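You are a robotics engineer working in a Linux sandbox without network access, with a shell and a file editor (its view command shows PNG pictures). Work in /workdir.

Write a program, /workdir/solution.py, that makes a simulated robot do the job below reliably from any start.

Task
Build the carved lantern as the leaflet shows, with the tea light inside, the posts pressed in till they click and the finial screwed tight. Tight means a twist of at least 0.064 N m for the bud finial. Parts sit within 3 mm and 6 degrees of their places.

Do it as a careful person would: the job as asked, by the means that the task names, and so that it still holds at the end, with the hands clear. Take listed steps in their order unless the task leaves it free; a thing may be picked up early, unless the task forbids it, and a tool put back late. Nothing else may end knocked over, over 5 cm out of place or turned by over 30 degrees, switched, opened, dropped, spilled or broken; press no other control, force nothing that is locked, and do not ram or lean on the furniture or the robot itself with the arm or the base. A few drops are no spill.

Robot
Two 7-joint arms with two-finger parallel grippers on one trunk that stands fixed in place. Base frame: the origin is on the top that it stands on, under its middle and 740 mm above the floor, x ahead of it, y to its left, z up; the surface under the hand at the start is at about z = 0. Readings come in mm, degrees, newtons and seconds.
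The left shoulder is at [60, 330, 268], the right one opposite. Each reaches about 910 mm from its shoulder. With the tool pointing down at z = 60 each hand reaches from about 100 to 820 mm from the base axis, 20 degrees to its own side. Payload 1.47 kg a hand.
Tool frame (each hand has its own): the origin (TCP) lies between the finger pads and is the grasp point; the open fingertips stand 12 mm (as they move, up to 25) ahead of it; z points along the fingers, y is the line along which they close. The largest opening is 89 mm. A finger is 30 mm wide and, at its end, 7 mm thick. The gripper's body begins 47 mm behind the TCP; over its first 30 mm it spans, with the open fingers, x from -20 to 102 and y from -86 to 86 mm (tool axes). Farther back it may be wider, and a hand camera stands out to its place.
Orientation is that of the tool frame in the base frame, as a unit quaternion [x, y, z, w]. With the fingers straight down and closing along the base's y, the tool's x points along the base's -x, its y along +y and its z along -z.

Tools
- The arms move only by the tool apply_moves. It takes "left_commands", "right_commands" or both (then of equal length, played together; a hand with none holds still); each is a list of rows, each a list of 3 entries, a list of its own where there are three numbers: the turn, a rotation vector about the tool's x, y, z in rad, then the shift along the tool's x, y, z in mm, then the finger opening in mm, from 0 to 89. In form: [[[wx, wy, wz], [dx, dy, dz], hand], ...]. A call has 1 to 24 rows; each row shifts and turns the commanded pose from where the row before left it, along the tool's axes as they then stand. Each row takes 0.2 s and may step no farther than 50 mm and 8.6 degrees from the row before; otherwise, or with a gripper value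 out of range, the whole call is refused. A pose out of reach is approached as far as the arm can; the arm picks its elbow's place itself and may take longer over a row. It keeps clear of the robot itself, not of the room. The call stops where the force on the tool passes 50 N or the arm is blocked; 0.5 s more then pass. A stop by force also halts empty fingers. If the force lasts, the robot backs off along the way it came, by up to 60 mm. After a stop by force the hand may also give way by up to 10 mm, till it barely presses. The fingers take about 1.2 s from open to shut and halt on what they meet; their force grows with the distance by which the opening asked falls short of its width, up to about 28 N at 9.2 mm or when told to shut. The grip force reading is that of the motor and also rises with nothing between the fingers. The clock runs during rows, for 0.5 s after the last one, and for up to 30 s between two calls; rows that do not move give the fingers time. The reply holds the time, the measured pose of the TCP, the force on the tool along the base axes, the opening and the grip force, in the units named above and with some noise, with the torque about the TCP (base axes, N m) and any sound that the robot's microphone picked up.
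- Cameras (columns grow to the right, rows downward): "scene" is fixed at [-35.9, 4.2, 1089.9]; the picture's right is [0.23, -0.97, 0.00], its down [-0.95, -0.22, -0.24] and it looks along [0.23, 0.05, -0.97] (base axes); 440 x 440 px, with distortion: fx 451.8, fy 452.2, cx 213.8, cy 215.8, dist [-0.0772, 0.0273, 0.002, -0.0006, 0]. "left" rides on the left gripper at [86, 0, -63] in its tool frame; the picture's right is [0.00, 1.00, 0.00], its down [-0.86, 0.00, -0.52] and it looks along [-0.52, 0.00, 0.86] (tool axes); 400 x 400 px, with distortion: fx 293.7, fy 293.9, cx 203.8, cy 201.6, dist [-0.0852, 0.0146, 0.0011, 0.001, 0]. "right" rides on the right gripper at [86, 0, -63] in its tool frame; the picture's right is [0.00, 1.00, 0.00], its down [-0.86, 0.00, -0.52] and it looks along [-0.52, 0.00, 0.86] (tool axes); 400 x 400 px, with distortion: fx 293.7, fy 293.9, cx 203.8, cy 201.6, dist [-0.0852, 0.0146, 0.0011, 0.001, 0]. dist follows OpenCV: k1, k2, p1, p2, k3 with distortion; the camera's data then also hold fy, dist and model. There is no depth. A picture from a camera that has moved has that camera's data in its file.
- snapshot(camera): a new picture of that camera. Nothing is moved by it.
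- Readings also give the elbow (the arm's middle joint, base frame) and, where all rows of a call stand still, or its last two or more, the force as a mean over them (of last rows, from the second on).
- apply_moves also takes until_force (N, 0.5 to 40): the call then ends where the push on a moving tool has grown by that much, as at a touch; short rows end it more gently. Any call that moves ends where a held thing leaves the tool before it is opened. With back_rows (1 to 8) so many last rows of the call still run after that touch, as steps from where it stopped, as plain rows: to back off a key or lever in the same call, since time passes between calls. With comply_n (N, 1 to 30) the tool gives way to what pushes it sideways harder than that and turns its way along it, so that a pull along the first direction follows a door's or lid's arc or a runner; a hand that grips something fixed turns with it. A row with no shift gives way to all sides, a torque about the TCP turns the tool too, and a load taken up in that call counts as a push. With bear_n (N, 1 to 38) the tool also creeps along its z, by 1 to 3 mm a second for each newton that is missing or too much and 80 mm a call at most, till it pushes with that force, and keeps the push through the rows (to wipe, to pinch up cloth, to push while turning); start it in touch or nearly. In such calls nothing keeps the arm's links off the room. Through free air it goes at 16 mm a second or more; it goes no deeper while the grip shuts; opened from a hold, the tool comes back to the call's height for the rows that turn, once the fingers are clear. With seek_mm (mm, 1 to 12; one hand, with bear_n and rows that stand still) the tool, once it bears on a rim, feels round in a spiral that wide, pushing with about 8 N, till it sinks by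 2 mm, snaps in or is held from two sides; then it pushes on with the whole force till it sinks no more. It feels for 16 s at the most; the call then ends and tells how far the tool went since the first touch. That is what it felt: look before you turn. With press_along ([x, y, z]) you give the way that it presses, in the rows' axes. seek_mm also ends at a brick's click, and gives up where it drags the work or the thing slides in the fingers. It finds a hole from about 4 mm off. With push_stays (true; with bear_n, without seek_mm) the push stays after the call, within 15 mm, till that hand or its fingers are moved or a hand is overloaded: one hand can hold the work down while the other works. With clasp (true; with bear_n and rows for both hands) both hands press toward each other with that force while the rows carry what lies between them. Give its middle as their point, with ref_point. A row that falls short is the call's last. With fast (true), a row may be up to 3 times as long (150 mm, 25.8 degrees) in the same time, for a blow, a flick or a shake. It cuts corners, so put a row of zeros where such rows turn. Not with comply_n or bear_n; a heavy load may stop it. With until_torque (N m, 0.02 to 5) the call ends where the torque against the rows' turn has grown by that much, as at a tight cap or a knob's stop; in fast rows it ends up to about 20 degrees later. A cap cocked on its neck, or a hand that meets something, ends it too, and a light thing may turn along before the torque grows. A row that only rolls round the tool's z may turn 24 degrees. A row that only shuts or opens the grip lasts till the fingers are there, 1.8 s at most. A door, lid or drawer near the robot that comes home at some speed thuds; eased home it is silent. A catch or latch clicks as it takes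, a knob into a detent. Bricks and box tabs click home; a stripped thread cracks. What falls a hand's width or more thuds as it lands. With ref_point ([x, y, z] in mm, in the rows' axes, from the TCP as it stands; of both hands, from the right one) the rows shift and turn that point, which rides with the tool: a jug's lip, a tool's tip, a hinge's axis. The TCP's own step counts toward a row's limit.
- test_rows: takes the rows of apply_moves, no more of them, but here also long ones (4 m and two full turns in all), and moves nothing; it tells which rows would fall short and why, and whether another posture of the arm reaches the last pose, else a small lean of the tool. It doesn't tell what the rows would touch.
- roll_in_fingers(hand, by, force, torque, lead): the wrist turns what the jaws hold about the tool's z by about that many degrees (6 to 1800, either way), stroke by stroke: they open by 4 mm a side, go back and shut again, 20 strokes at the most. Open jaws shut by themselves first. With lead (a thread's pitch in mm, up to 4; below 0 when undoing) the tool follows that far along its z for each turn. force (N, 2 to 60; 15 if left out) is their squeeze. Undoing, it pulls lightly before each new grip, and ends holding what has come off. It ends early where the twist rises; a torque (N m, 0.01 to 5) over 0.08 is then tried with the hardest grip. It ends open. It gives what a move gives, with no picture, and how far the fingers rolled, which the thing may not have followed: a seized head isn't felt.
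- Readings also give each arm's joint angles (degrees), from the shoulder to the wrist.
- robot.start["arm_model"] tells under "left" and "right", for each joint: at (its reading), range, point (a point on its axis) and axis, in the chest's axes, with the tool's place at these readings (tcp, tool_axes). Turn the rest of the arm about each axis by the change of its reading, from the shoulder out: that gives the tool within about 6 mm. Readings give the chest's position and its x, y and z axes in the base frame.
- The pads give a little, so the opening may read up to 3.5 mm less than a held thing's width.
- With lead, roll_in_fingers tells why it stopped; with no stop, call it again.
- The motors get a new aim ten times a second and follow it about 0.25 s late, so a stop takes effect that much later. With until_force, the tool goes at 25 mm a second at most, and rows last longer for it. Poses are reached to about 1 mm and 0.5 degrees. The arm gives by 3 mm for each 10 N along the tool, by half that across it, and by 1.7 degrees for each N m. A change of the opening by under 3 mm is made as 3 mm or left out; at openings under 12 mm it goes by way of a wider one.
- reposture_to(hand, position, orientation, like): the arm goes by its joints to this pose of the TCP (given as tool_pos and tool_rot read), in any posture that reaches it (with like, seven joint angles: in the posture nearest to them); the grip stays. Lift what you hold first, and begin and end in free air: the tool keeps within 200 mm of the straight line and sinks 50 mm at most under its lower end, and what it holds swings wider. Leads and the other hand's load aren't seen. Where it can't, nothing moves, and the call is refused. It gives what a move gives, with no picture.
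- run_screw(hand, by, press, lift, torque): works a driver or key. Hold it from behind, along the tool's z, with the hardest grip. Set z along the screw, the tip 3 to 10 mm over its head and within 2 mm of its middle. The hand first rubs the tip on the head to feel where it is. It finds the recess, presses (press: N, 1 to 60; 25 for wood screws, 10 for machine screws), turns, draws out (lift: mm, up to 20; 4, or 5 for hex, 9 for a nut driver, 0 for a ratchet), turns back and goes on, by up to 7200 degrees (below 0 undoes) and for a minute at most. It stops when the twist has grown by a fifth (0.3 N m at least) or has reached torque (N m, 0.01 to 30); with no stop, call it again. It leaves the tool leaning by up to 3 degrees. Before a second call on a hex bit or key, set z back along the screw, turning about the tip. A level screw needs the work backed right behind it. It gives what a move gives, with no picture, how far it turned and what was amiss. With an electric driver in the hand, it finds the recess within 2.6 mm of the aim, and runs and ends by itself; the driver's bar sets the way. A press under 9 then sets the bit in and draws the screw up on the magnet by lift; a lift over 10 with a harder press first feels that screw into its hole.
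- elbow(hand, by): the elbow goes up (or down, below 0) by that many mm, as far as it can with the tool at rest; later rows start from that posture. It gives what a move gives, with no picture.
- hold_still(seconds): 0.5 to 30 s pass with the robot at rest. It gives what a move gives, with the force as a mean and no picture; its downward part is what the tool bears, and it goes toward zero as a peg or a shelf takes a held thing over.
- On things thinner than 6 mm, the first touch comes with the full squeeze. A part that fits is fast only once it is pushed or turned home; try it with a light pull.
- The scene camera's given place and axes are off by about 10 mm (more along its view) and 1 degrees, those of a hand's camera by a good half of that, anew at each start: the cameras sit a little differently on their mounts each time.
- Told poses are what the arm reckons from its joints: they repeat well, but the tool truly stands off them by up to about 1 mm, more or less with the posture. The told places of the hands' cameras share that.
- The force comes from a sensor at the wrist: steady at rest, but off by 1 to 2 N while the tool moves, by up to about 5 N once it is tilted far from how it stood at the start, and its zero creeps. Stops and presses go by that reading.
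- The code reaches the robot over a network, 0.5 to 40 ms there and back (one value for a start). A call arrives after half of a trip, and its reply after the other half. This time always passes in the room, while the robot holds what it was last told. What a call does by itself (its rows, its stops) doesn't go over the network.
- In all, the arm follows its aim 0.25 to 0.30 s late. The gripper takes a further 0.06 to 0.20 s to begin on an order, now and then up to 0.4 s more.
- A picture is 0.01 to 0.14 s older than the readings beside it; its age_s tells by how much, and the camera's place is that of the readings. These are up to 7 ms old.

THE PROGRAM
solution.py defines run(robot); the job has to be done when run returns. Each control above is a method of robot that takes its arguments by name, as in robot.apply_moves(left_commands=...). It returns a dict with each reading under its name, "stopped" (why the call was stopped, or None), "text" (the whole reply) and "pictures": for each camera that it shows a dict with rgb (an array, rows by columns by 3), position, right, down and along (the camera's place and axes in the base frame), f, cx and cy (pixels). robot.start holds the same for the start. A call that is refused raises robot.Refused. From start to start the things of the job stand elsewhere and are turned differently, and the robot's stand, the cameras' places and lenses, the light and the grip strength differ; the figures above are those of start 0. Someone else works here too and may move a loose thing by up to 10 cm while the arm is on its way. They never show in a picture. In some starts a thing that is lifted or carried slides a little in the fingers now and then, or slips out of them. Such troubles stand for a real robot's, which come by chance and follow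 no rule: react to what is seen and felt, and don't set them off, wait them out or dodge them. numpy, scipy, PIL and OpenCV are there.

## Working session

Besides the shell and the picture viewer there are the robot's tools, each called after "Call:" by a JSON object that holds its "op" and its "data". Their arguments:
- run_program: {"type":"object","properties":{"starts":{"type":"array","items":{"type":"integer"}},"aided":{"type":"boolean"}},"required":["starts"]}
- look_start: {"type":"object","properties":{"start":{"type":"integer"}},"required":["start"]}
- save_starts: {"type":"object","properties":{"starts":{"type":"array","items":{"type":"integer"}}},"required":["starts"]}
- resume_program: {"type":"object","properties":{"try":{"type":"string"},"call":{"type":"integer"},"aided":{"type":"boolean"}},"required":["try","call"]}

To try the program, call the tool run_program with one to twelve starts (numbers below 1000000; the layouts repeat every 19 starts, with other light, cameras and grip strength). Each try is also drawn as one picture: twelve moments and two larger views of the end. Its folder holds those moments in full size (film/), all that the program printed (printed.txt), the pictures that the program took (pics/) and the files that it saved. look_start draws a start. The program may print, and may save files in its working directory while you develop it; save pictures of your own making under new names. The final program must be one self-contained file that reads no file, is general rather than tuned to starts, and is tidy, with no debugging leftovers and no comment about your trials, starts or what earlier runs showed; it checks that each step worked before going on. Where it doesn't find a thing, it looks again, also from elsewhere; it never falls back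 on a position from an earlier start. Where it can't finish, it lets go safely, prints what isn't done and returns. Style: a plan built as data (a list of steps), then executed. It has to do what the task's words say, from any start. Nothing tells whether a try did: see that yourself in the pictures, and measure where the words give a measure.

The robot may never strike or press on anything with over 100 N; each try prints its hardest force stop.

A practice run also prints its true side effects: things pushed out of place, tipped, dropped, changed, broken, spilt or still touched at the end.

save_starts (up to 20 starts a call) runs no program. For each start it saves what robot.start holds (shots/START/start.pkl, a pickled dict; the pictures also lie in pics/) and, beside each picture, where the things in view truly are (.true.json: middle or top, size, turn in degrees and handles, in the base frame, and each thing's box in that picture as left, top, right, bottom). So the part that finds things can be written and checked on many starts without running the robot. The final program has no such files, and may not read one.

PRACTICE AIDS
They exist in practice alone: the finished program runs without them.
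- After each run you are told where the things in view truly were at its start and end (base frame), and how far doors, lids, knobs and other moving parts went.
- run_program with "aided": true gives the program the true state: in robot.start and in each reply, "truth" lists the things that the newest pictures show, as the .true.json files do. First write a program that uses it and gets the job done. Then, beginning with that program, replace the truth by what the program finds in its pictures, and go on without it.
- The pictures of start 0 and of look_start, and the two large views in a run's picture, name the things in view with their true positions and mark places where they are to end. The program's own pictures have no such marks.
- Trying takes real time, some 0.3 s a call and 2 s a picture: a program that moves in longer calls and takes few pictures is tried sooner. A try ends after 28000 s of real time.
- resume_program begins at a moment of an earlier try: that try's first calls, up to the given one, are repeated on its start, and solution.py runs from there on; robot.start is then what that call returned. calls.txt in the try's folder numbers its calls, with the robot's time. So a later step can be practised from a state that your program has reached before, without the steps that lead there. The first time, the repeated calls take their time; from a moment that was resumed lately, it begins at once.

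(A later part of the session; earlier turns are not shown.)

```bash
cd /workdir; ls; wc -l src/*; ls dev; ls runs | tail -20
```

```text
bak
dev
out
pics
runs
shots
solution.py
src
start0
  109 src/a_head.py
  173 src/b_shapes.py
  196 src/c_view.py
  287 src/d_hand.py
  140 src/e_find.py
   64 src/f_calib.py
  143 src/g_bench.py
  322 src/h_job.py
  220 src/i_job.py
 1654 total
ba0.py
build.py
c1.py
chk.py
corr0.npy
dv.py
ed.py
full.py
ik.py
j1.py
k1.py
k2.py
k3.py
k4.py
k5.py
k6.py
k7.py
k8.py
k9.py
lay.py
lg.sh
lib0.py
lib1.py
m1.py
m2.py
m3.py
mont.py
overview.py
rec.py
shapefit.py
sim.py
st.py
t1.py
t2.py
t3.py
t4.py
t5.py
t6.py
t7.py
v0.py
x1.py
x2.py
x3.py
x4.py
x5.py
x6.py
x7.py
x8.py
x9.py
017_start26
018_start26
019_start2
019_start3
019_start4
020_start1
020_start2
020_start3
020_start4
021_start10
021_start11
021_start12
021_start5
021_start6
021_start7
021_start8
021_start9
022_start5
023_start9
024_start5
```

```bash
cd /workdir; cp -r src bak/src_2020; cat src/a_head.py src/b_shapes.py src/c_view.py
```

```text
"""Build the carved lantern: cup, tea light, posts, panels, top frame, roof and finial.

Lengths are in mm, angles in degrees, forces in N. A pose is a 4 x 4 matrix.
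"""
import contextlib
import functools
import itertools
import math
from collections import defaultdict, namedtuple

import cv2
import numpy as np
from scipy.optimize import least_squares
from scipy.spatial import ConvexHull
from scipy.spatial.transform import Rotation


class Failed(Exception):
    """A step did not work."""


class NoWay(Failed):
    """Neither hand has the room or the reach for something."""


class Short(Failed):
    """An arm fell short of where it was sent."""


class Moved(Failed):
    """A thing is not where it was last seen."""

    def __init__(self, thing):
        super().__init__(f"the {thing.name} is not where it was")
        self.thing = thing


class Slipped(Failed):
    """A thing has left the fingers."""

    def __init__(self, thing):
        super().__init__(f"the {thing.name} slipped out of the fingers")


# ---------------------------------------------------------------- poses

def pose(position=(0, 0, 0), turn=(0, 0, 0)):
    """The pose with that position and rotation vector."""
    out = np.eye(4)
    out[:3, :3] = Rotation.from_rotvec(np.array(turn, float), degrees=True).as_matrix()
    out[:3, 3] = position
    return out


def at(x=0.0, y=0.0, z=0.0, yaw=0.0):
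    return pose((x, y, z), (0, 0, yaw))


def pitched(angle):
    return pose(turn=(0, angle, 0))


def placed(frame, position):
    """The same orientation at another position."""
    out = frame.copy()
    out[:3, 3] = position
    return out


def along(position, y, z):
    """The pose with that position and those axes."""
    return np.vstack([np.c_[np.cross(y, z), y, z, position], (0, 0, 0, 1)])


def carry(frame, points):
    return np.asarray(points, float) @ frame[:3, :3].T + frame[:3, 3]


def coords(frame):
    """Position and rotation vector of a pose, as six numbers."""
    return np.r_[frame[:3, 3], Rotation.from_matrix(frame[:3, :3]).as_rotvec(degrees=True)]


def yaw_of(frame):
    return math.degrees(math.atan2(frame[1, 0], frame[0, 0]))


def lean_of(frame):
    return math.degrees(math.acos(np.clip(frame[2, 2], -1, 1)))


def wrap(angle, period=360.0):
    return (angle + period / 2) % period - period / 2


def unit(vectors):
    return vectors / np.maximum(np.linalg.norm(vectors, axis=-1, keepdims=True), 1e-9)


def steps(limit, step):
    """Evenly spaced values from -limit to limit."""
    count = int(round(limit / step))
    return np.arange(-count, count + 1) * step


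inv = np.linalg.inv
norm = np.linalg.norm
DOWN = pitched(180)


# ---------------------------------------------------------------- shapes of the parts

# edges: rows of point, tangent, the two faces' normals and a flag for a sharp crease.
# solids: convex bodies, each as rows of plane equations.
Shape = namedtuple("Shape", "edges solids")


def joined(*shapes):
    return Shape(np.vstack([s.edges for s in shapes]), [b for s in shapes for b in s.solids])


def moved(shape, frame):
    turn = frame[:3, :3].T
    e = shape.edges
    edges = np.c_[carry(frame, e[:, :3]), e[:, 3:6] @ turn, e[:, 6:9] @ turn, e[:, 9:12] @ turn, e[:, 12]]
    back = inv(frame)
    return Shape(edges, [planes @ back for planes in shape.solids])


def fourfold(shape):
    return joined(*[moved(shape, at(yaw=90 * k)) for k in range(4)])


def solid(points):
    """A convex body that hides what is behind it and has no edges of its own."""
    planes = ConvexHull(np.reshape(points, (-1, 3))).equations
    return Shape(np.zeros((0, 13)), [np.unique(planes.round(5), axis=0)])


def block(xs, ys, zs):
    return solid(list(itertools.product(xs, ys, zs)))


def edge_samples(start, end, first, second, spacing):
    count = max(1, int(round(norm(end - start) / spacing)))
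    shares = (np.arange(count)[:, None] + 0.5) / count
    tail = np.r_[unit(end - start), first, second, first @ second < 0.6]
    return np.c_[start + shares * (end - start), np.tile(tail, (count, 1))]


def loft(rings, spacing=4.0, convex=True):
    """The body through anticlockwise rings of corners, listed from the bottom up."""
    rings = np.array(rings, float)
    ahead = np.roll(rings, -1, axis=1)
    faces = unit(np.cross(ahead[1:] - rings[:-1], rings[1:] - ahead[:-1]))
    cap = np.tile([0.0, 0.0, 1.0], (1, rings.shape[1], 1))
    layers = np.concatenate([-cap, faces, cap])
    edges = []
    for k, i in np.ndindex(rings.shape[:2]):
        edges.append(edge_samples(rings[k, i], ahead[k, i], layers[k, i], layers[k + 1, i], spacing))
        if k + 1 < len(rings):
            edges.append(edge_samples(rings[k, i], rings[k + 1, i], faces[k, i - 1], faces[k, i], spacing))
    return Shape(np.vstack(edges), solid(rings).solids if convex else [])


def oblong(half_x, half_y, z):
    return [(half_x, half_y, z), (-half_x, half_y, z), (-half_x, -half_y, z), (half_x, -half_y, z)]


def circle(radius, z, count=24):
    turns = np.arange(count) * 2 * np.pi / count
    return np.c_[radius * np.cos(turns), radius * np.sin(turns), np.full(count, z)]


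def squared(*profile, spacing=4.0):
    return loft([oblong(half, half, z) for half, z in profile], spacing)


def turned(*profile, count=24):
    return loft([circle(radius, z, count) for radius, z in profile], 2.5)


def opening(ring, spacing=2.5):
    """The rim of a hole in a level face."""
    ring = np.array(ring, float)
    up = np.array([0.0, 0.0, 1.0])
    edges = [edge_samples(a, b, up, unit(np.cross(up, b - a)), spacing)
             for a, b in zip(ring, np.roll(ring, -1, axis=0))]
    return Shape(np.vstack(edges), [])


PITCH = 46.0            # from the lantern's middle to a post's axis, along either side
BASE_TOP = 26.0
TENON = 16.0
SHOULDER = 124.0        # above a post's foot
POST_LENGTH = 135.0
PANEL_HEIGHT = 106.0
FRAME_TOP = 14.0
SPIGOT = 7.5
NECK_FOOT, NECK_TOP, STUD_TOP = 45.0, 65.5, 77.0
RACK_TOP = 22.0
POST_FOOT, PANEL_FOOT = 6.0, 4.0        # in their racks
RACK_SLOTS = (-78.0, -26.0, 26.0, 78.0)


def post_shape():
    corner = [(11, 3.5), (11, 11), (3.5, 11), (3.5, 6), (-3.5, 6)]
    outline = np.vstack([carry(at(yaw=90 * k), [(x, y, 0) for x, y in corner]) for k in range(4)])
    body = loft([outline + (0, 0, TENON), outline + (0, 0, SHOULDER)], convex=False)
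    level = np.abs(body.edges[:, 5]) < 0.5
    outer = np.abs(body.edges[:, :2]).max(axis=1) > 10
    ends = loft([outline + (0, 0, TENON), outline + (0, 0, SHOULDER)], 1.8, convex=False).edges
    edges = np.vstack([body.edges[outer & ~level], ends[np.abs(ends[:, 5]) < 0.5]])
    return joined(Shape(edges, []), fourfold(block((3.5, 11), (3.5, 11), (TENON, SHOULDER))),
                  block((-6, 6), (-6, 6), (0, SHOULDER)),
                  turned((5, SHOULDER), (5, POST_LENGTH - 4), (3.3, POST_LENGTH), count=16))


def panel_shape():
    """Its faces look along x."""
    top = PANEL_HEIGHT
    rings = [oblong(3, half, z) for half, z in ((36, 0), (39, 3), (39, top - 3), (36, top))]
    coarse, fine = loft(rings, 3.5), loft(rings, 0.8).edges
    return joined(coarse, Shape(fine[np.abs(fine[:, 3]) > 0.9], []))


MORTISES = fourfold(moved(opening(oblong(6.15, 6.15, BASE_TOP), 1.8), at(PITCH, PITCH)))
BASE = joined(squared((65, 0), (65, 23), (62, BASE_TOP), spacing=7), MORTISES)
FRAME = joined(loft([oblong(61, 61, 0), oblong(61, 61, FRAME_TOP)], convex=False),
               opening(oblong(31.5, 31.5, FRAME_TOP)), fourfold(block((31.5, 61), (-61, 61), (0, FRAME_TOP))),
               fourfold(moved(opening(circle(5.3, FRAME_TOP, 16)), at(PITCH, PITCH))))
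STUD = turned((3, NECK_TOP), (3, STUD_TOP - 1.5), (2, STUD_TOP), count=16)
ROOF = joined(squared((71.3, SPIGOT), (71.3, 13)), solid([oblong(62, 62, 13), oblong(12, 12, NECK_FOOT - 2)]),
              turned((11.8, NECK_FOOT), (11.8, NECK_TOP)), STUD)
CUP = joined(turned((24, 0), (24, 18), count=36), opening(circle(19.7, 18, 36)))
LIGHT = joined(turned((19, 0), (19, 20), count=36), turned((2, 20), (3.5, 26), (0.5, 37), count=12))
FINIAL = joined(turned((12, 0), (12, 14)),
                turned((12.8, 14), (14.5, 19), (14.5, 25), (12, 32), (7.9, 38), (0.5, 45)))
POST = post_shape()
PANEL = panel_shape()
POST_RACK = loft([oblong(104, 18, 0), oblong(104, 18, RACK_TOP)])
PANEL_RACK = loft([oblong(104, 47, 0), oblong(104, 47, RACK_TOP)])


def fingertip(width):
    """How far the fingertips stand ahead of the tool's origin at that opening."""
    return float(np.interp(width, (0, 22, 38, 50, 70, 89), (24.7, 25.3, 24.4, 22.8, 18.4, 12.3)))


def finger_shape(width):
    tip, half = fingertip(width), width / 2
    finger = joined(block((-16, 16), (half - 0.3, half + 10), (tip - 62, tip + 1)),
                    block((-19, 19), (half + 5, half + 34), (-60, tip - 30)))
    return joined(finger, moved(finger, at(yaw=180)))


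def cloud(xs, ys, zs, spacing=9.0):
    """Points on the surface of a box."""
    axes = [np.linspace(low, high, 1 + math.ceil(abs(high - low) / spacing)) for low, high in (xs, ys, zs)]
    points = np.array(list(itertools.product(*axes)))
    return points[((points == points.min(axis=0)) | (points == points.max(axis=0))).any(axis=1)]


# The wrist's centre lies this far behind the tool's origin and this far off its axis.
WRIST_BACK, WRIST_ASIDE = 247.0, 76.0
WRIST = np.vstack([circle(50, y, 16)[:, (0, 2, 1)] for y in steps(80, 16)] + [cloud((-116, -40), (-44, 44), (-45, 50), 18)])
SLEEVE = np.vstack([circle(50, -z, 12) for z in range(60, 350, 30)])
PALM = np.vstack([circle(39, -z, 20) for z in range(77, 200, 15)]
                 + [cloud((66, 102), (-16, 16), (-82, -47)), cloud((-20, 20), (-38, 38), (-77, -47)),
                    cloud((-56, -38), (-16, 16), (-140, -80))])


@functools.cache
def hand_points(width):
    """Points on the outside of the hand, in the tool frame."""
    tip, half = fingertip(width), width / 2
    finger = np.vstack([cloud((-15, 15), (half, half + 8), (tip - 40, tip)),
                        cloud((-8, 8), (half + 8, half + 13), (tip - 40, tip - 14)),
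                        cloud((-19, 19), (half + 4, half + 18), (-77, tip - 38)),
                        cloud((-11, 11), (half + 18, half + 28), (tip - 52, tip - 44)),
                        cloud((-13, 13), (half + 18, 60 + 0.6 * half), (-77, tip - 52))])
    return np.vstack([finger, finger * (1, -1, 1), PALM])

# ---------------------------------------------------------------- pictures and model fitting

# The hand camera's nominal pose in the tool frame.
MOUNT = placed(pitched(-31.06) @ at(yaw=90), (86, 0, -63))


class View:
    """A picture of a hand camera, with the pose of the tool that it rode on."""

    def __init__(self, picture, hand):
        self.rgb = np.asarray(picture["rgb"], np.float32)
        self.focal = np.array([picture["f"], picture["fy"]])
        self.middle = np.array([picture["cx"], picture["cy"]])
        self.dist = np.asarray(picture["dist"], float)
        told = np.eye(4)
        told[:3, :3] = Rotation.from_matrix(
            np.column_stack([picture["right"], picture["down"], picture["along"]])).as_matrix()
        self.hand = hand
        self.tool = placed(told @ inv(MOUNT), hand.tool[:3, 3])
        self.fingers = moved(finger_shape(hand.width), self.tool).solids
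        smooth = cv2.GaussianBlur(self.rgb, (0, 0), 1.0)
        scale = 8 * (cv2.GaussianBlur(self.rgb.mean(axis=2), (0, 0), 2.5) + 25)[..., None]
        gx, gy = cv2.Sobel(smooth, -1, 1, 0) / scale, cv2.Sobel(smooth, -1, 0, 1) / scale
        self.tensor = np.stack([(gx * gx).sum(2), 2 * (gx * gy).sum(2), (gy * gy).sum(2)], axis=-1)

    @property
    def camera(self):
        return self.tool @ self.hand.mount

    @property
    def eye(self):
        return self.camera[:3, 3]

    def project(self, points):
        local = (points - self.eye) @ self.camera[:3, :3]
        depth = np.maximum(local[..., 2], 1e-3)
        x, y = np.clip(local[..., 0] / depth, -1.5, 1.5), np.clip(local[..., 1] / depth, -1.5, 1.5)
        k1, k2, p1, p2, k3 = self.dist
        r2 = x * x + y * y
        radial = 1 + r2 * (k1 + r2 * (k2 + r2 * k3))
        bent = [x * radial + 2 * p1 * x * y + p2 * (r2 + 2 * x * x),
                y * radial + 2 * p2 * x * y + p1 * (r2 + 2 * y * y)]
        return np.stack(bent, axis=-1) * self.focal + self.middle

    def on_level(self, pixels, z):
        """Where the rays through these pixels meet the level z."""
        matrix = np.array([[self.focal[0], 0, self.middle[0]], [0, self.focal[1], self.middle[1]], [0, 0, 1]])
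        flat = cv2.undistortPoints(np.reshape(pixels, (-1, 1, 2)).astype(float), matrix, self.dist)[:, 0]
        rays = np.c_[flat, np.ones(len(flat))] @ self.camera[:3, :3].T
        return self.eye + rays * ((z - self.eye[2]) / rays[:, 2:])

    def inside(self, pixels, margin=4):
        size = np.array(self.rgb.shape[1::-1])
        return ((pixels > margin) & (pixels < size - 1 - margin)).all(axis=-1)

    def hidden(self, points, solids, grow=0.0):
        """Which of the points lie behind one of the solids, grown by that much."""
        rays = self.eye - points
        out = np.zeros(len(points), bool)
        for planes in solids:
            gap = points @ planes[:, :3].T + planes[:, 3] - grow
            rate = rays @ planes[:, :3].T
            cross = -gap / np.where(np.abs(rate) < 1e-9, 1e-9, rate)
            enter = np.where(rate < 0, cross, 0).max(axis=1).clip(min=0)
            out |= enter < np.where(rate >= 0, cross, 1).min(axis=1).clip(max=1)
        return out

    def visible(self, shape, frame, others):
        """The edge samples of the shape that show at that pose."""
        world = moved(shape, frame)
        e = world.edges
        rays = unit(self.eye - e[:, :3])
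        first, second = (e[:, 6:9] * rays).sum(1), (e[:, 9:12] * rays).sum(1)
        keep = (first * second < 0) | ((e[:, 12] > 0) & (np.minimum(first, second) > 0.12))
        keep &= self.inside(self.project(e[:, :3])) & (np.abs((e[:, 3:6] * rays).sum(1)) < 0.985)
        index = np.flatnonzero(keep)
        points = e[index, :3]
        lost = self.hidden(points, world.solids, -0.2) | self.hidden(points, self.fingers)
        lost |= self.hidden(points + 2 * rays[index], others, 0.6)
        return shape.edges[index[~lost]]

    def traces(self, edges, frames):
        """Pixels and picture normals of edge samples, for one pose or a stack of them."""
        turn = np.swapaxes(frames[..., :3, :3], -1, -2)
        points = edges[:, :3] @ turn + frames[..., None, :3, 3]
        pixels = self.project(points)
        tangents = unit(self.project(points + edges[:, 3:6] @ turn) - pixels)
        return pixels, tangents[..., ::-1] * (-1, 1)

    def support(self, edges, frames):
        """How well the picture's edges agree with the samples, summed for each pose."""
        pixels, normals = self.traces(edges, frames)
        cells = np.clip(np.rint(pixels).astype(int), 0, np.array(self.rgb.shape[1::-1]) - 1)
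        xx, xy, yy = np.moveaxis(self.tensor[cells[..., 1], cells[..., 0]], -1, 0)
        nx, ny = normals[..., 0], normals[..., 1]
        across = np.maximum(xx * nx * nx + xy * nx * ny + yy * ny * ny, 0)
        strength = np.sqrt(across) - np.sqrt(np.maximum(xx + yy - across, 0))
        return (np.tanh(strength.clip(min=0) / 0.1) * self.inside(pixels)).sum(axis=-1)

    def nearest_edges(self, pixels, normals, span):
        """Offset along each normal to the picture's edge, and that edge's contrast."""
        offsets = steps(span + 1.5, 0.5)
        tangents = normals[:, ::-1] * (1, -1)
        profile = 0
        for side in (-0.8, 0.0, 0.8):
            spots = (pixels + side * tangents)[:, None] + offsets[:, None] * normals[:, None]
            profile += cv2.remap(self.rgb, spots.astype(np.float32), None, cv2.INTER_CUBIC,
                                 borderMode=cv2.BORDER_REPLICATE) / 3
        slope = norm(profile[:, 3:] - profile[:, :-3], axis=2)
        places = (offsets[3:] + offsets[:-3])[1:-1] / 2
        before, here, after = slope[:, :-2], slope[:, 1:-1], slope[:, 2:]
        peaks = here * (here >= before) * (here > after)
        best = (peaks * np.exp(-0.5 * (places / (0.7 * span)) ** 2)).argmax(axis=1)
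        pick = np.arange(len(best)), best
        bend = np.minimum(before[pick] - 2 * here[pick] + after[pick], -1e-6)
        shift = places[best] + 0.5 * np.clip(0.5 * (before[pick] - after[pick]) / bend, -0.5, 0.5)
        return shift, peaks[pick] / (profile.mean(axis=(1, 2)) + 25)


# score: the share of the visible edge samples that the pictures confirm; count: how many those are.
Fit = namedtuple("Fit", "pose score count information")
INDEPENDENT_SAMPLES = 25        # neighbouring samples err alike, so more than these add nothing


def nudges(grid, pivot):
    """A stack of small motions about the pivot: all combinations of the six coordinates' values."""
    values = np.array(list(itertools.product(*[np.atleast_1d(v) for v in grid])), float)
    out = np.tile(np.eye(4), (len(values), 1, 1))
    out[:, :3, :3] = Rotation.from_rotvec(values[:, 3:], degrees=True).as_matrix()
    out[:, :3, 3] = values[:, :3] + pivot - out[:, :3, :3] @ np.asarray(pivot, float)
    return out


def search(views, shape, frame, grid, others=(), pivot=(0, 0, 0)):
    """The pose on a grid round this one at which the shape's edges show best."""
    frames = frame @ nudges(grid, pivot)
    total = np.zeros(len(frames))
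    for view in views:
        edges = view.visible(shape, frame, others)
        edges = edges[::1 + len(edges) // 220]
        for start in range(0, len(frames), 1000):
            total[start:start + 1000] += view.support(edges, frames[start:start + 1000])
    return frames[total.argmax()] if total.any() else frame


def refine(views, shape, frame, slack, others=(), pivot=(0, 0, 0), prior=None):
    """Fit the shape's edges to the pictures. slack: how far each coordinate may be off the prior."""
    slack = np.array(slack, float)
    free = np.flatnonzero(slack)
    centre = pose(pivot)
    start = (frame if prior is None else prior) @ centre
    state = coords(inv(start) @ frame @ centre)
    state[slack == 0] = 0

    def current(values):
        return start @ pose(values[:3], values[3:]) @ inv(centre)

    good, information = np.zeros(0, bool), np.zeros((len(free), len(free)))
    for span in (4.0, 3.0, 2.0, 1.5):
        gaps, slopes, contrasts = [], [], []
        now = current(state)
        probes = [current(state + 0.01 * np.eye(6)[k]) for k in free]
        for view in views:
            edges = view.visible(shape, now, others)
            if len(edges):
                pixels, normals = view.traces(edges, now)
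                gap, contrast = view.nearest_edges(pixels, normals, span)
                shifts = [view.project(carry(probe, edges[:, :3])) - pixels for probe in probes]
                slopes.append(np.column_stack([(shift * normals).sum(1) / 0.01 for shift in shifts]))
                gaps.append(gap)
                contrasts.append(contrast)
        if not gaps:
            break
        gap, slope, contrast = np.concatenate(gaps), np.vstack(slopes), np.concatenate(contrasts)
        trust = np.clip((contrast - 0.04) / 0.16, 0, 1)
        trust *= 2 * min(1.0, INDEPENDENT_SAMPLES / max(trust.sum(), 1.0))
        change = np.zeros(len(free))
        for width in span * np.array([0.8, 0.5, 0.35, 0.25, 0.25]):
            weight = trust / (1 + ((gap - slope @ change) / width) ** 2) ** 2
            information = slope.T @ (slope * weight[:, None])
            change = np.linalg.solve(information + np.diag(slack[free] ** -2.0),
                                     slope.T @ (weight * gap) - state[free] / slack[free] ** 2)
        state[free] += change
        good = (np.abs(gap - slope @ change) < 0.8) & (contrast > 0.08)
    return Fit(current(state), good.mean() if len(good) else 0.0, int(good.sum()), information)


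def follow(views, shape, frame, slack, grid, others=()):
    """Fit a shape that has most likely stayed where it was, but may have moved as far as the grid reaches."""
    stayed = refine(views, shape, frame, slack, others)
    loose = [limit if np.ndim(values) == 0 else 3.0 for limit, values in zip(slack, grid)]
    shifted = refine(views, shape, search(views, shape, frame, grid, others), loose, others)
    margin = min(0.15, 0.03 + 0.03 * norm(coords(inv(stayed.pose) @ shifted.pose)))
    print("   follow", coords(inv(frame) @ stayed.pose), round(stayed.score, 2), stayed.count, "|", coords(inv(frame) @ shifted.pose), round(shifted.score, 2), shifted.count, "SHIFT" * bool(shifted.score > stayed.score + margin))  # dev
    return shifted if shifted.score > stayed.score + margin else stayed
```

```bash
cd /workdir; cat src/d_hand.py
```

```text
# ---------------------------------------------------------------- the hands

def twist_and_swing(tool):
    """A tool's orientation as its yaw and the rotation vector by which it then leans."""
    upright = tool @ DOWN
    _, _, z, w = Rotation.from_matrix(upright[:3, :3]).as_quat()
    yaw = wrap(math.degrees(2 * math.atan2(z, w)))
    return yaw, coords(at(yaw=-yaw) @ upright)[3:]


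def tool_at(position, yaw, pitch=0.0, roll=0.0):
    """A tool pointing down; at yaw 0 its camera is on the -x side, and a pitch above 0 lifts the camera."""
    return placed(at(yaw=yaw) @ pose(turn=(roll, pitch, 0)) @ DOWN, position)


SHOULDER_HEIGHT = 268.0
UPPER_ARM, FOREARM = 293 + 52.5j, 342.5 - 77.5j     # length along the link's axis, and offset across it
FOLDED, STRETCH = 148.0, 635.0      # how near to the shoulder and how far from it the wrist's centre may be
HIGH = 330.0                        # a tool at this height passes over everything

# span: from the shoulder to the wrist's centre; elbow: its height; wrist, forearm: the poses of those links.
Posture = namedtuple("Posture", "joints span elbow wrist forearm")


def easy(posture):
    """Whether the posture keeps well within the joints' ranges."""
    roll, bend, turn = posture.joints[4:]
    return FOLDED < posture.span < STRETCH and abs(roll) < min(100, 45 + 2 * bend) and bend < 160 and abs(turn) < 152


class Hand:
    """One arm with its gripper and camera."""

    def __init__(self, robot, readings, side):
        self.robot, self.readings, self.side = robot, readings, side
        self.sign = 1 if side == "left" else -1
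        self.shoulder = np.array([60.0, 330.0 * self.sign])
        self.home = tool_at((250, 740 * self.sign, HIGH), self.outward((250, 740 * self.sign, HIGH)))
        self.mount = MOUNT
        self.opening = 89.0
        self.aim = self.tool
        self.heard = ""
        self.load = None                # the thing that it holds
        self.hold = None                # the grip by which it took that thing
        self.held = None                # that thing's pose in the tool frame

    def read(self, name):
        return np.array(self.readings[f"{self.side}_{name}"], float)

    @property
    def tool(self):
        return pose(self.read("tool_pos"), Rotation.from_quat(self.read("tool_rot")).as_rotvec(degrees=True))

    @property
    def width(self):
        return float(self.read("gripper_width"))

    @property
    def empty(self):
        return self.width < 2.5

    def call(self, control, **arguments):
        reply = getattr(self.robot, control)(**arguments)
        self.readings.update(reply)
        self.heard += " ".join(line for line in reply["text"].splitlines() if line.startswith("heard"))
        return reply

    def look(self):
        return View(self.robot.snapshot(camera=self.side)["pictures"][self.side], self)

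    def posture(self, tool):
        """The plain posture that gives the tool this pose: elbow up, and the wrist bent forward.

        The wrist's centre lies on a circle round the tool's axis, where the wrist's hinge is square to the forearm.
        Points of the arm's upright plane are complex numbers: height, and distance outward.
        """
        axis, up = tool[:3, 2], np.array([0.0, 0.0, 1.0])
        aside = circle(1, 0, 120) @ tool[:3, :3].T
        centre = tool[:3, 3] - WRIST_BACK * axis + WRIST_ASIDE * aside
        offset = centre - (*self.shoulder, SHOULDER_HEIGHT)
        outward, line = unit(offset * (1, 1, 0)), offset[:, 2] + 1j * norm(offset[:, :2], axis=1)
        upper, lower, span = abs(UPPER_ARM), abs(FOREARM), abs(line)
        cosine = np.clip((upper ** 2 + span ** 2 - lower ** 2) / (2 * upper * span), -1, 1)
        elbow = upper * line / span * np.exp(-1j * np.arccos(cosine))
        lean, slope = np.angle(elbow / UPPER_ARM), np.angle((line - elbow) / FOREARM)
        forearm = outward * np.sin(slope)[:, None] + up * np.cos(slope)[:, None]
        level, hinge = np.cross(up, outward), np.cross(axis, aside)
        roll = np.arctan2((np.cross(level, hinge) * forearm).sum(1), (level * hinge).sum(1))
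        skew = (forearm * hinge).sum(1)
        bend = np.arctan2((np.cross(forearm, axis) * hinge).sum(1), forearm @ axis)
        joints = np.degrees([np.arctan2(outward[:, 1], outward[:, 0]), lean, 0 * lean, (slope - lean) % math.tau,
                             roll, bend, np.linspace(math.pi, -math.pi, len(aside), endpoint=False)]).T
        joints[:, ::2] *= -self.sign
        k = np.argmin(np.abs(roll) + 10 * (bend < -0.4) + 100 * (skew * np.roll(skew, 1) > 0))
        return Posture(joints[k], span[k], SHOULDER_HEIGHT + elbow[k].real,
                       along(centre[k], hinge[k], axis), along(centre[k], level[k], forearm[k]))

    def can_hold(self, goal):
        """Whether the arm comes down easily to this pose of the tool, well clear of the other arm's shoulder."""
        apart = norm(carry(goal, PALM)[:, :2] - self.shoulder * (1, -1), axis=1).min()
        return apart > 150 and easy(self.posture(goal)) and all(
            easy(self.posture(self.raised(goal, height))) for height in (goal[2, 3] + 70, HIGH))

    def poised(self):
        """Whether the arm stands in about its plain posture."""
        plain = self.posture(self.aim)
        off = np.abs(self.read("joint angles") - plain.joints)
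        return off[2] < 75 and off[4] < 45 and off[6] < 45 and self.read("elbow")[2] > plain.elbow - 60

    def drawn_in(self, tool):
        """The pose, brought nearer to the shoulder as far as is needed to reach it."""
        for _ in range(20):
            excess = self.posture(tool).span - STRETCH
            if excess < 0:
                break
            tool = pose((*((excess + 1) * unit(self.shoulder - tool[:2, 3])), 0)) @ tool
        return tool

    def raised(self, tool, height):
        return self.drawn_in(placed(tool, (*tool[:2, 3], max(height, tool[2, 3]))))

    def arm(self, tool):
        """Points on the wrist and the forearm."""
        posture = self.posture(tool)
        return np.vstack([carry(posture.wrist, WRIST), carry(posture.forearm, SLEEVE)])

    def outline(self, tool):
        """Points on the hand and its load."""
        if self.load is None:
            return carry(tool, hand_points(round(self.opening)))
        return carry(tool, np.vstack([hand_points(round(self.width)), carry(self.held, self.load.shape.edges[::3, :3])]))

    def polar(self, tool):
        """Distance and bearing from the shoulder, and the wrist's turn from 'camera outward'."""
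        offset = tool[:2, 3] - self.shoulder
        bearing = math.degrees(math.atan2(offset[1], offset[0]))
        return norm(offset), bearing, wrap(twist_and_swing(tool)[0] - bearing + 180)

    def rows(self, poses):
        moves = [coords(inv(a) @ b) for a, b in zip([self.aim] + poses, poses)]
        return [[np.radians(m[3:]).tolist(), m[:3].tolist(), float(self.opening)] for m in moves]

    def play(self, poses, **options):
        """Run through the poses. Returns why the arm stopped, or None."""
        for first in range(0, len(poses), 24):
            part, start = poses[first:first + 24], self.aim
            stopped = self.call("apply_moves", **{self.side + "_commands": self.rows(part)}, **options)["stopped"]
            self.aim = part[-1]
            if stopped:
                way = unit(self.aim[:3, 3] - start[:3, 3])
                halt = placed(self.aim, start[:3, 3] + way * (way @ (self.tool[:3, 3] - start[:3, 3])))
                off = coords(inv(halt) @ self.tool)
                self.aim = halt if norm(off[:3]) < 3 and norm(off[3:]) < 2 else self.tool
            if self.load and (self.empty or "left the tool" in (stopped or "")):
                raise Slipped(self.load)
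            if stopped:
                return stopped
        return None

    def arrive(self, stopped):
        """Check that the tool got to where it was sent, giving it a moment more if it lags."""
        for last in (False, True):
            off = coords(inv(self.aim) @ self.tool)
            if not stopped and norm(off[:3]) < 4 and norm(off[3:]) < 3:
                self.aim = self.aim @ pose(0.35 * off[:3], 0.35 * off[3:])
                return
            if not (stopped or last):
                self.call("hold_still", seconds=0.5)
        self.aim = self.tool
        if stopped:
            raise Failed(f"the {self.side} hand was stopped ({stopped})")
        raise Short(f"the {self.side} hand does not get to where it is needed")

    def move(self, poses):
        """Run through the poses in free air."""
        self.arrive(self.play(poses))

    def straight(self, goal, step=40.0, start=None):
        start = self.aim if start is None else start
        turn = coords(inv(start) @ goal)[3:]
        shift = goal[:3, 3] - start[:3, 3]
        count = max(1, math.ceil(norm(shift) / step), math.ceil(norm(turn) / 8))
        return [placed(start @ pose(turn=turn * k / count), start[:3, 3] + shift * k / count)
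                for k in range(1, count + 1)]

    def arc(self, goal, start=None):
        """Poses on a way round the shoulder that keeps the wrist off the ends of its range."""
        start = self.aim if start is None else start
        ends = np.array([np.r_[self.polar(t), t[2, 3], twist_and_swing(t)[1]] for t in (start, goal)])
        wrist = self.sign * self.read("joint angles")[6]
        if abs(ends[0, 2]) > 140 and abs(wrist) > 100:
            ends[0, 2] = wrist + wrap(ends[0, 2] - wrist)
        for count in itertools.count(1):
            poses = []
            for radius, bearing, twist, z, *swing in np.linspace(*ends, count + 1):
                spot = at(*self.shoulder, z, bearing) @ at(radius)
                poses.append(self.drawn_in(spot @ at(yaw=twist - 180) @ pose(turn=swing) @ DOWN))
            moves = np.array([coords(inv(a) @ b) for a, b in zip(poses, poses[1:])])
            if norm(moves[:, :3], axis=1).max() < 42 and norm(moves[:, 3:], axis=1).max() < 8.3:
                return poses[1:]

    def across(self, goal, height):
        """Poses that go up to the height, and across to the place over the goal."""
        up = self.raised(self.aim, height)
        return self.straight(up) + self.arc(self.raised(goal, height), up)

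    def sweep(self, goal, height):
        """Go up to the height and across to the place over the goal, keeping the elbow up. Returns whether it got there."""
        poses = self.across(goal, height)
        with contextlib.suppress(Short):
            for first in range(0, len(poses), 8):
                self.move(poses[first:first + 8])
                for _ in range(3):
                    if self.read("elbow")[2] < self.posture(self.aim).elbow - 25:
                        self.call("elbow", hand=self.side, by=300)
            return True
        return False

    def unwind(self, goal):
        """Go by the joints, high above the table, to the plain posture over the goal. Returns whether it got there."""
        height = HIGH + (0 if self.load is None else norm(self.held[:3, 3]))
        over = self.raised(goal, height)
        with contextlib.suppress(Short, self.robot.Refused):
            self.line(self.raised(self.aim, height))
            reply = self.call("reposture_to", hand=self.side, position=over[:3, 3].tolist(),
                              orientation=Rotation.from_matrix(over[:3, :3]).as_quat().tolist(),
                              like=self.posture(over).joints.tolist())
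            self.aim = over
            self.arrive(reply["stopped"])
            return True
        print("unwind refused")  # dev
        return False

    def go(self, goal, height):
        """Go up to the height, across and down to the goal, unwinding the arm on the way if it needs that."""
        if not (self.sweep(goal, height) and self.poised() or self.unwind(goal)):
            self.sweep(self.home, max(height, HIGH))
            self.unwind(self.home)
            self.sweep(goal, max(height, HIGH))
        over = self.raised(goal, height)
        self.move(self.straight(over) + self.straight(goal, start=over))

    def visit(self, goal, height):
        """Go to the goal if the arm can. Returns whether it is there."""
        with contextlib.suppress(Short):
            if self.can_hold(goal):
                self.go(goal, height)
                return True
        return False

    def line(self, goal, step=40.0):
        self.move(self.straight(goal, step))

    def lifted(self, by):
        return at(z=by) @ self.aim

    def grip(self, width):
        self.opening = width
        self.play([self.aim])

    def ease(self, goal, force, step=5.0):
        """Go slowly to the goal, or until the push has grown by the force. Returns whether it touched."""
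        return self.play(self.straight(goal, step), until_force=force) is not None

    def lower(self, by, force, step=2.0):
        return self.ease(self.lifted(-by), force, step)

    def bear(self, force, **options):
        """Creep downward until the tool pushes with that force."""
        self.play([self.aim] * 4, bear_n=force, press_along=(-self.aim[2, :3]).tolist(), **options)
        self.aim = self.tool if options else self.lifted(self.tool[2, 3] - self.aim[2, 3])

    def twist(self):
        """The torque on the resting tool about the vertical."""
        self.call("hold_still", seconds=1.0)
        return self.read("ft_torque")[2]

    def facing(self, target, yaw, pitch, distance, aside=(0.0, 0.0)):
        """The tool's pose from which the camera sees the target at that distance."""
        tool = tool_at((0, 0, 0), yaw, pitch)
        return placed(tool, np.asarray(target, float) - carry(tool @ self.mount, (*aside, distance)))

    def outward(self, position):
        """The yaw at which the camera is on the side away from the shoulder."""
        return self.polar(pose(position))[1] + 180
```

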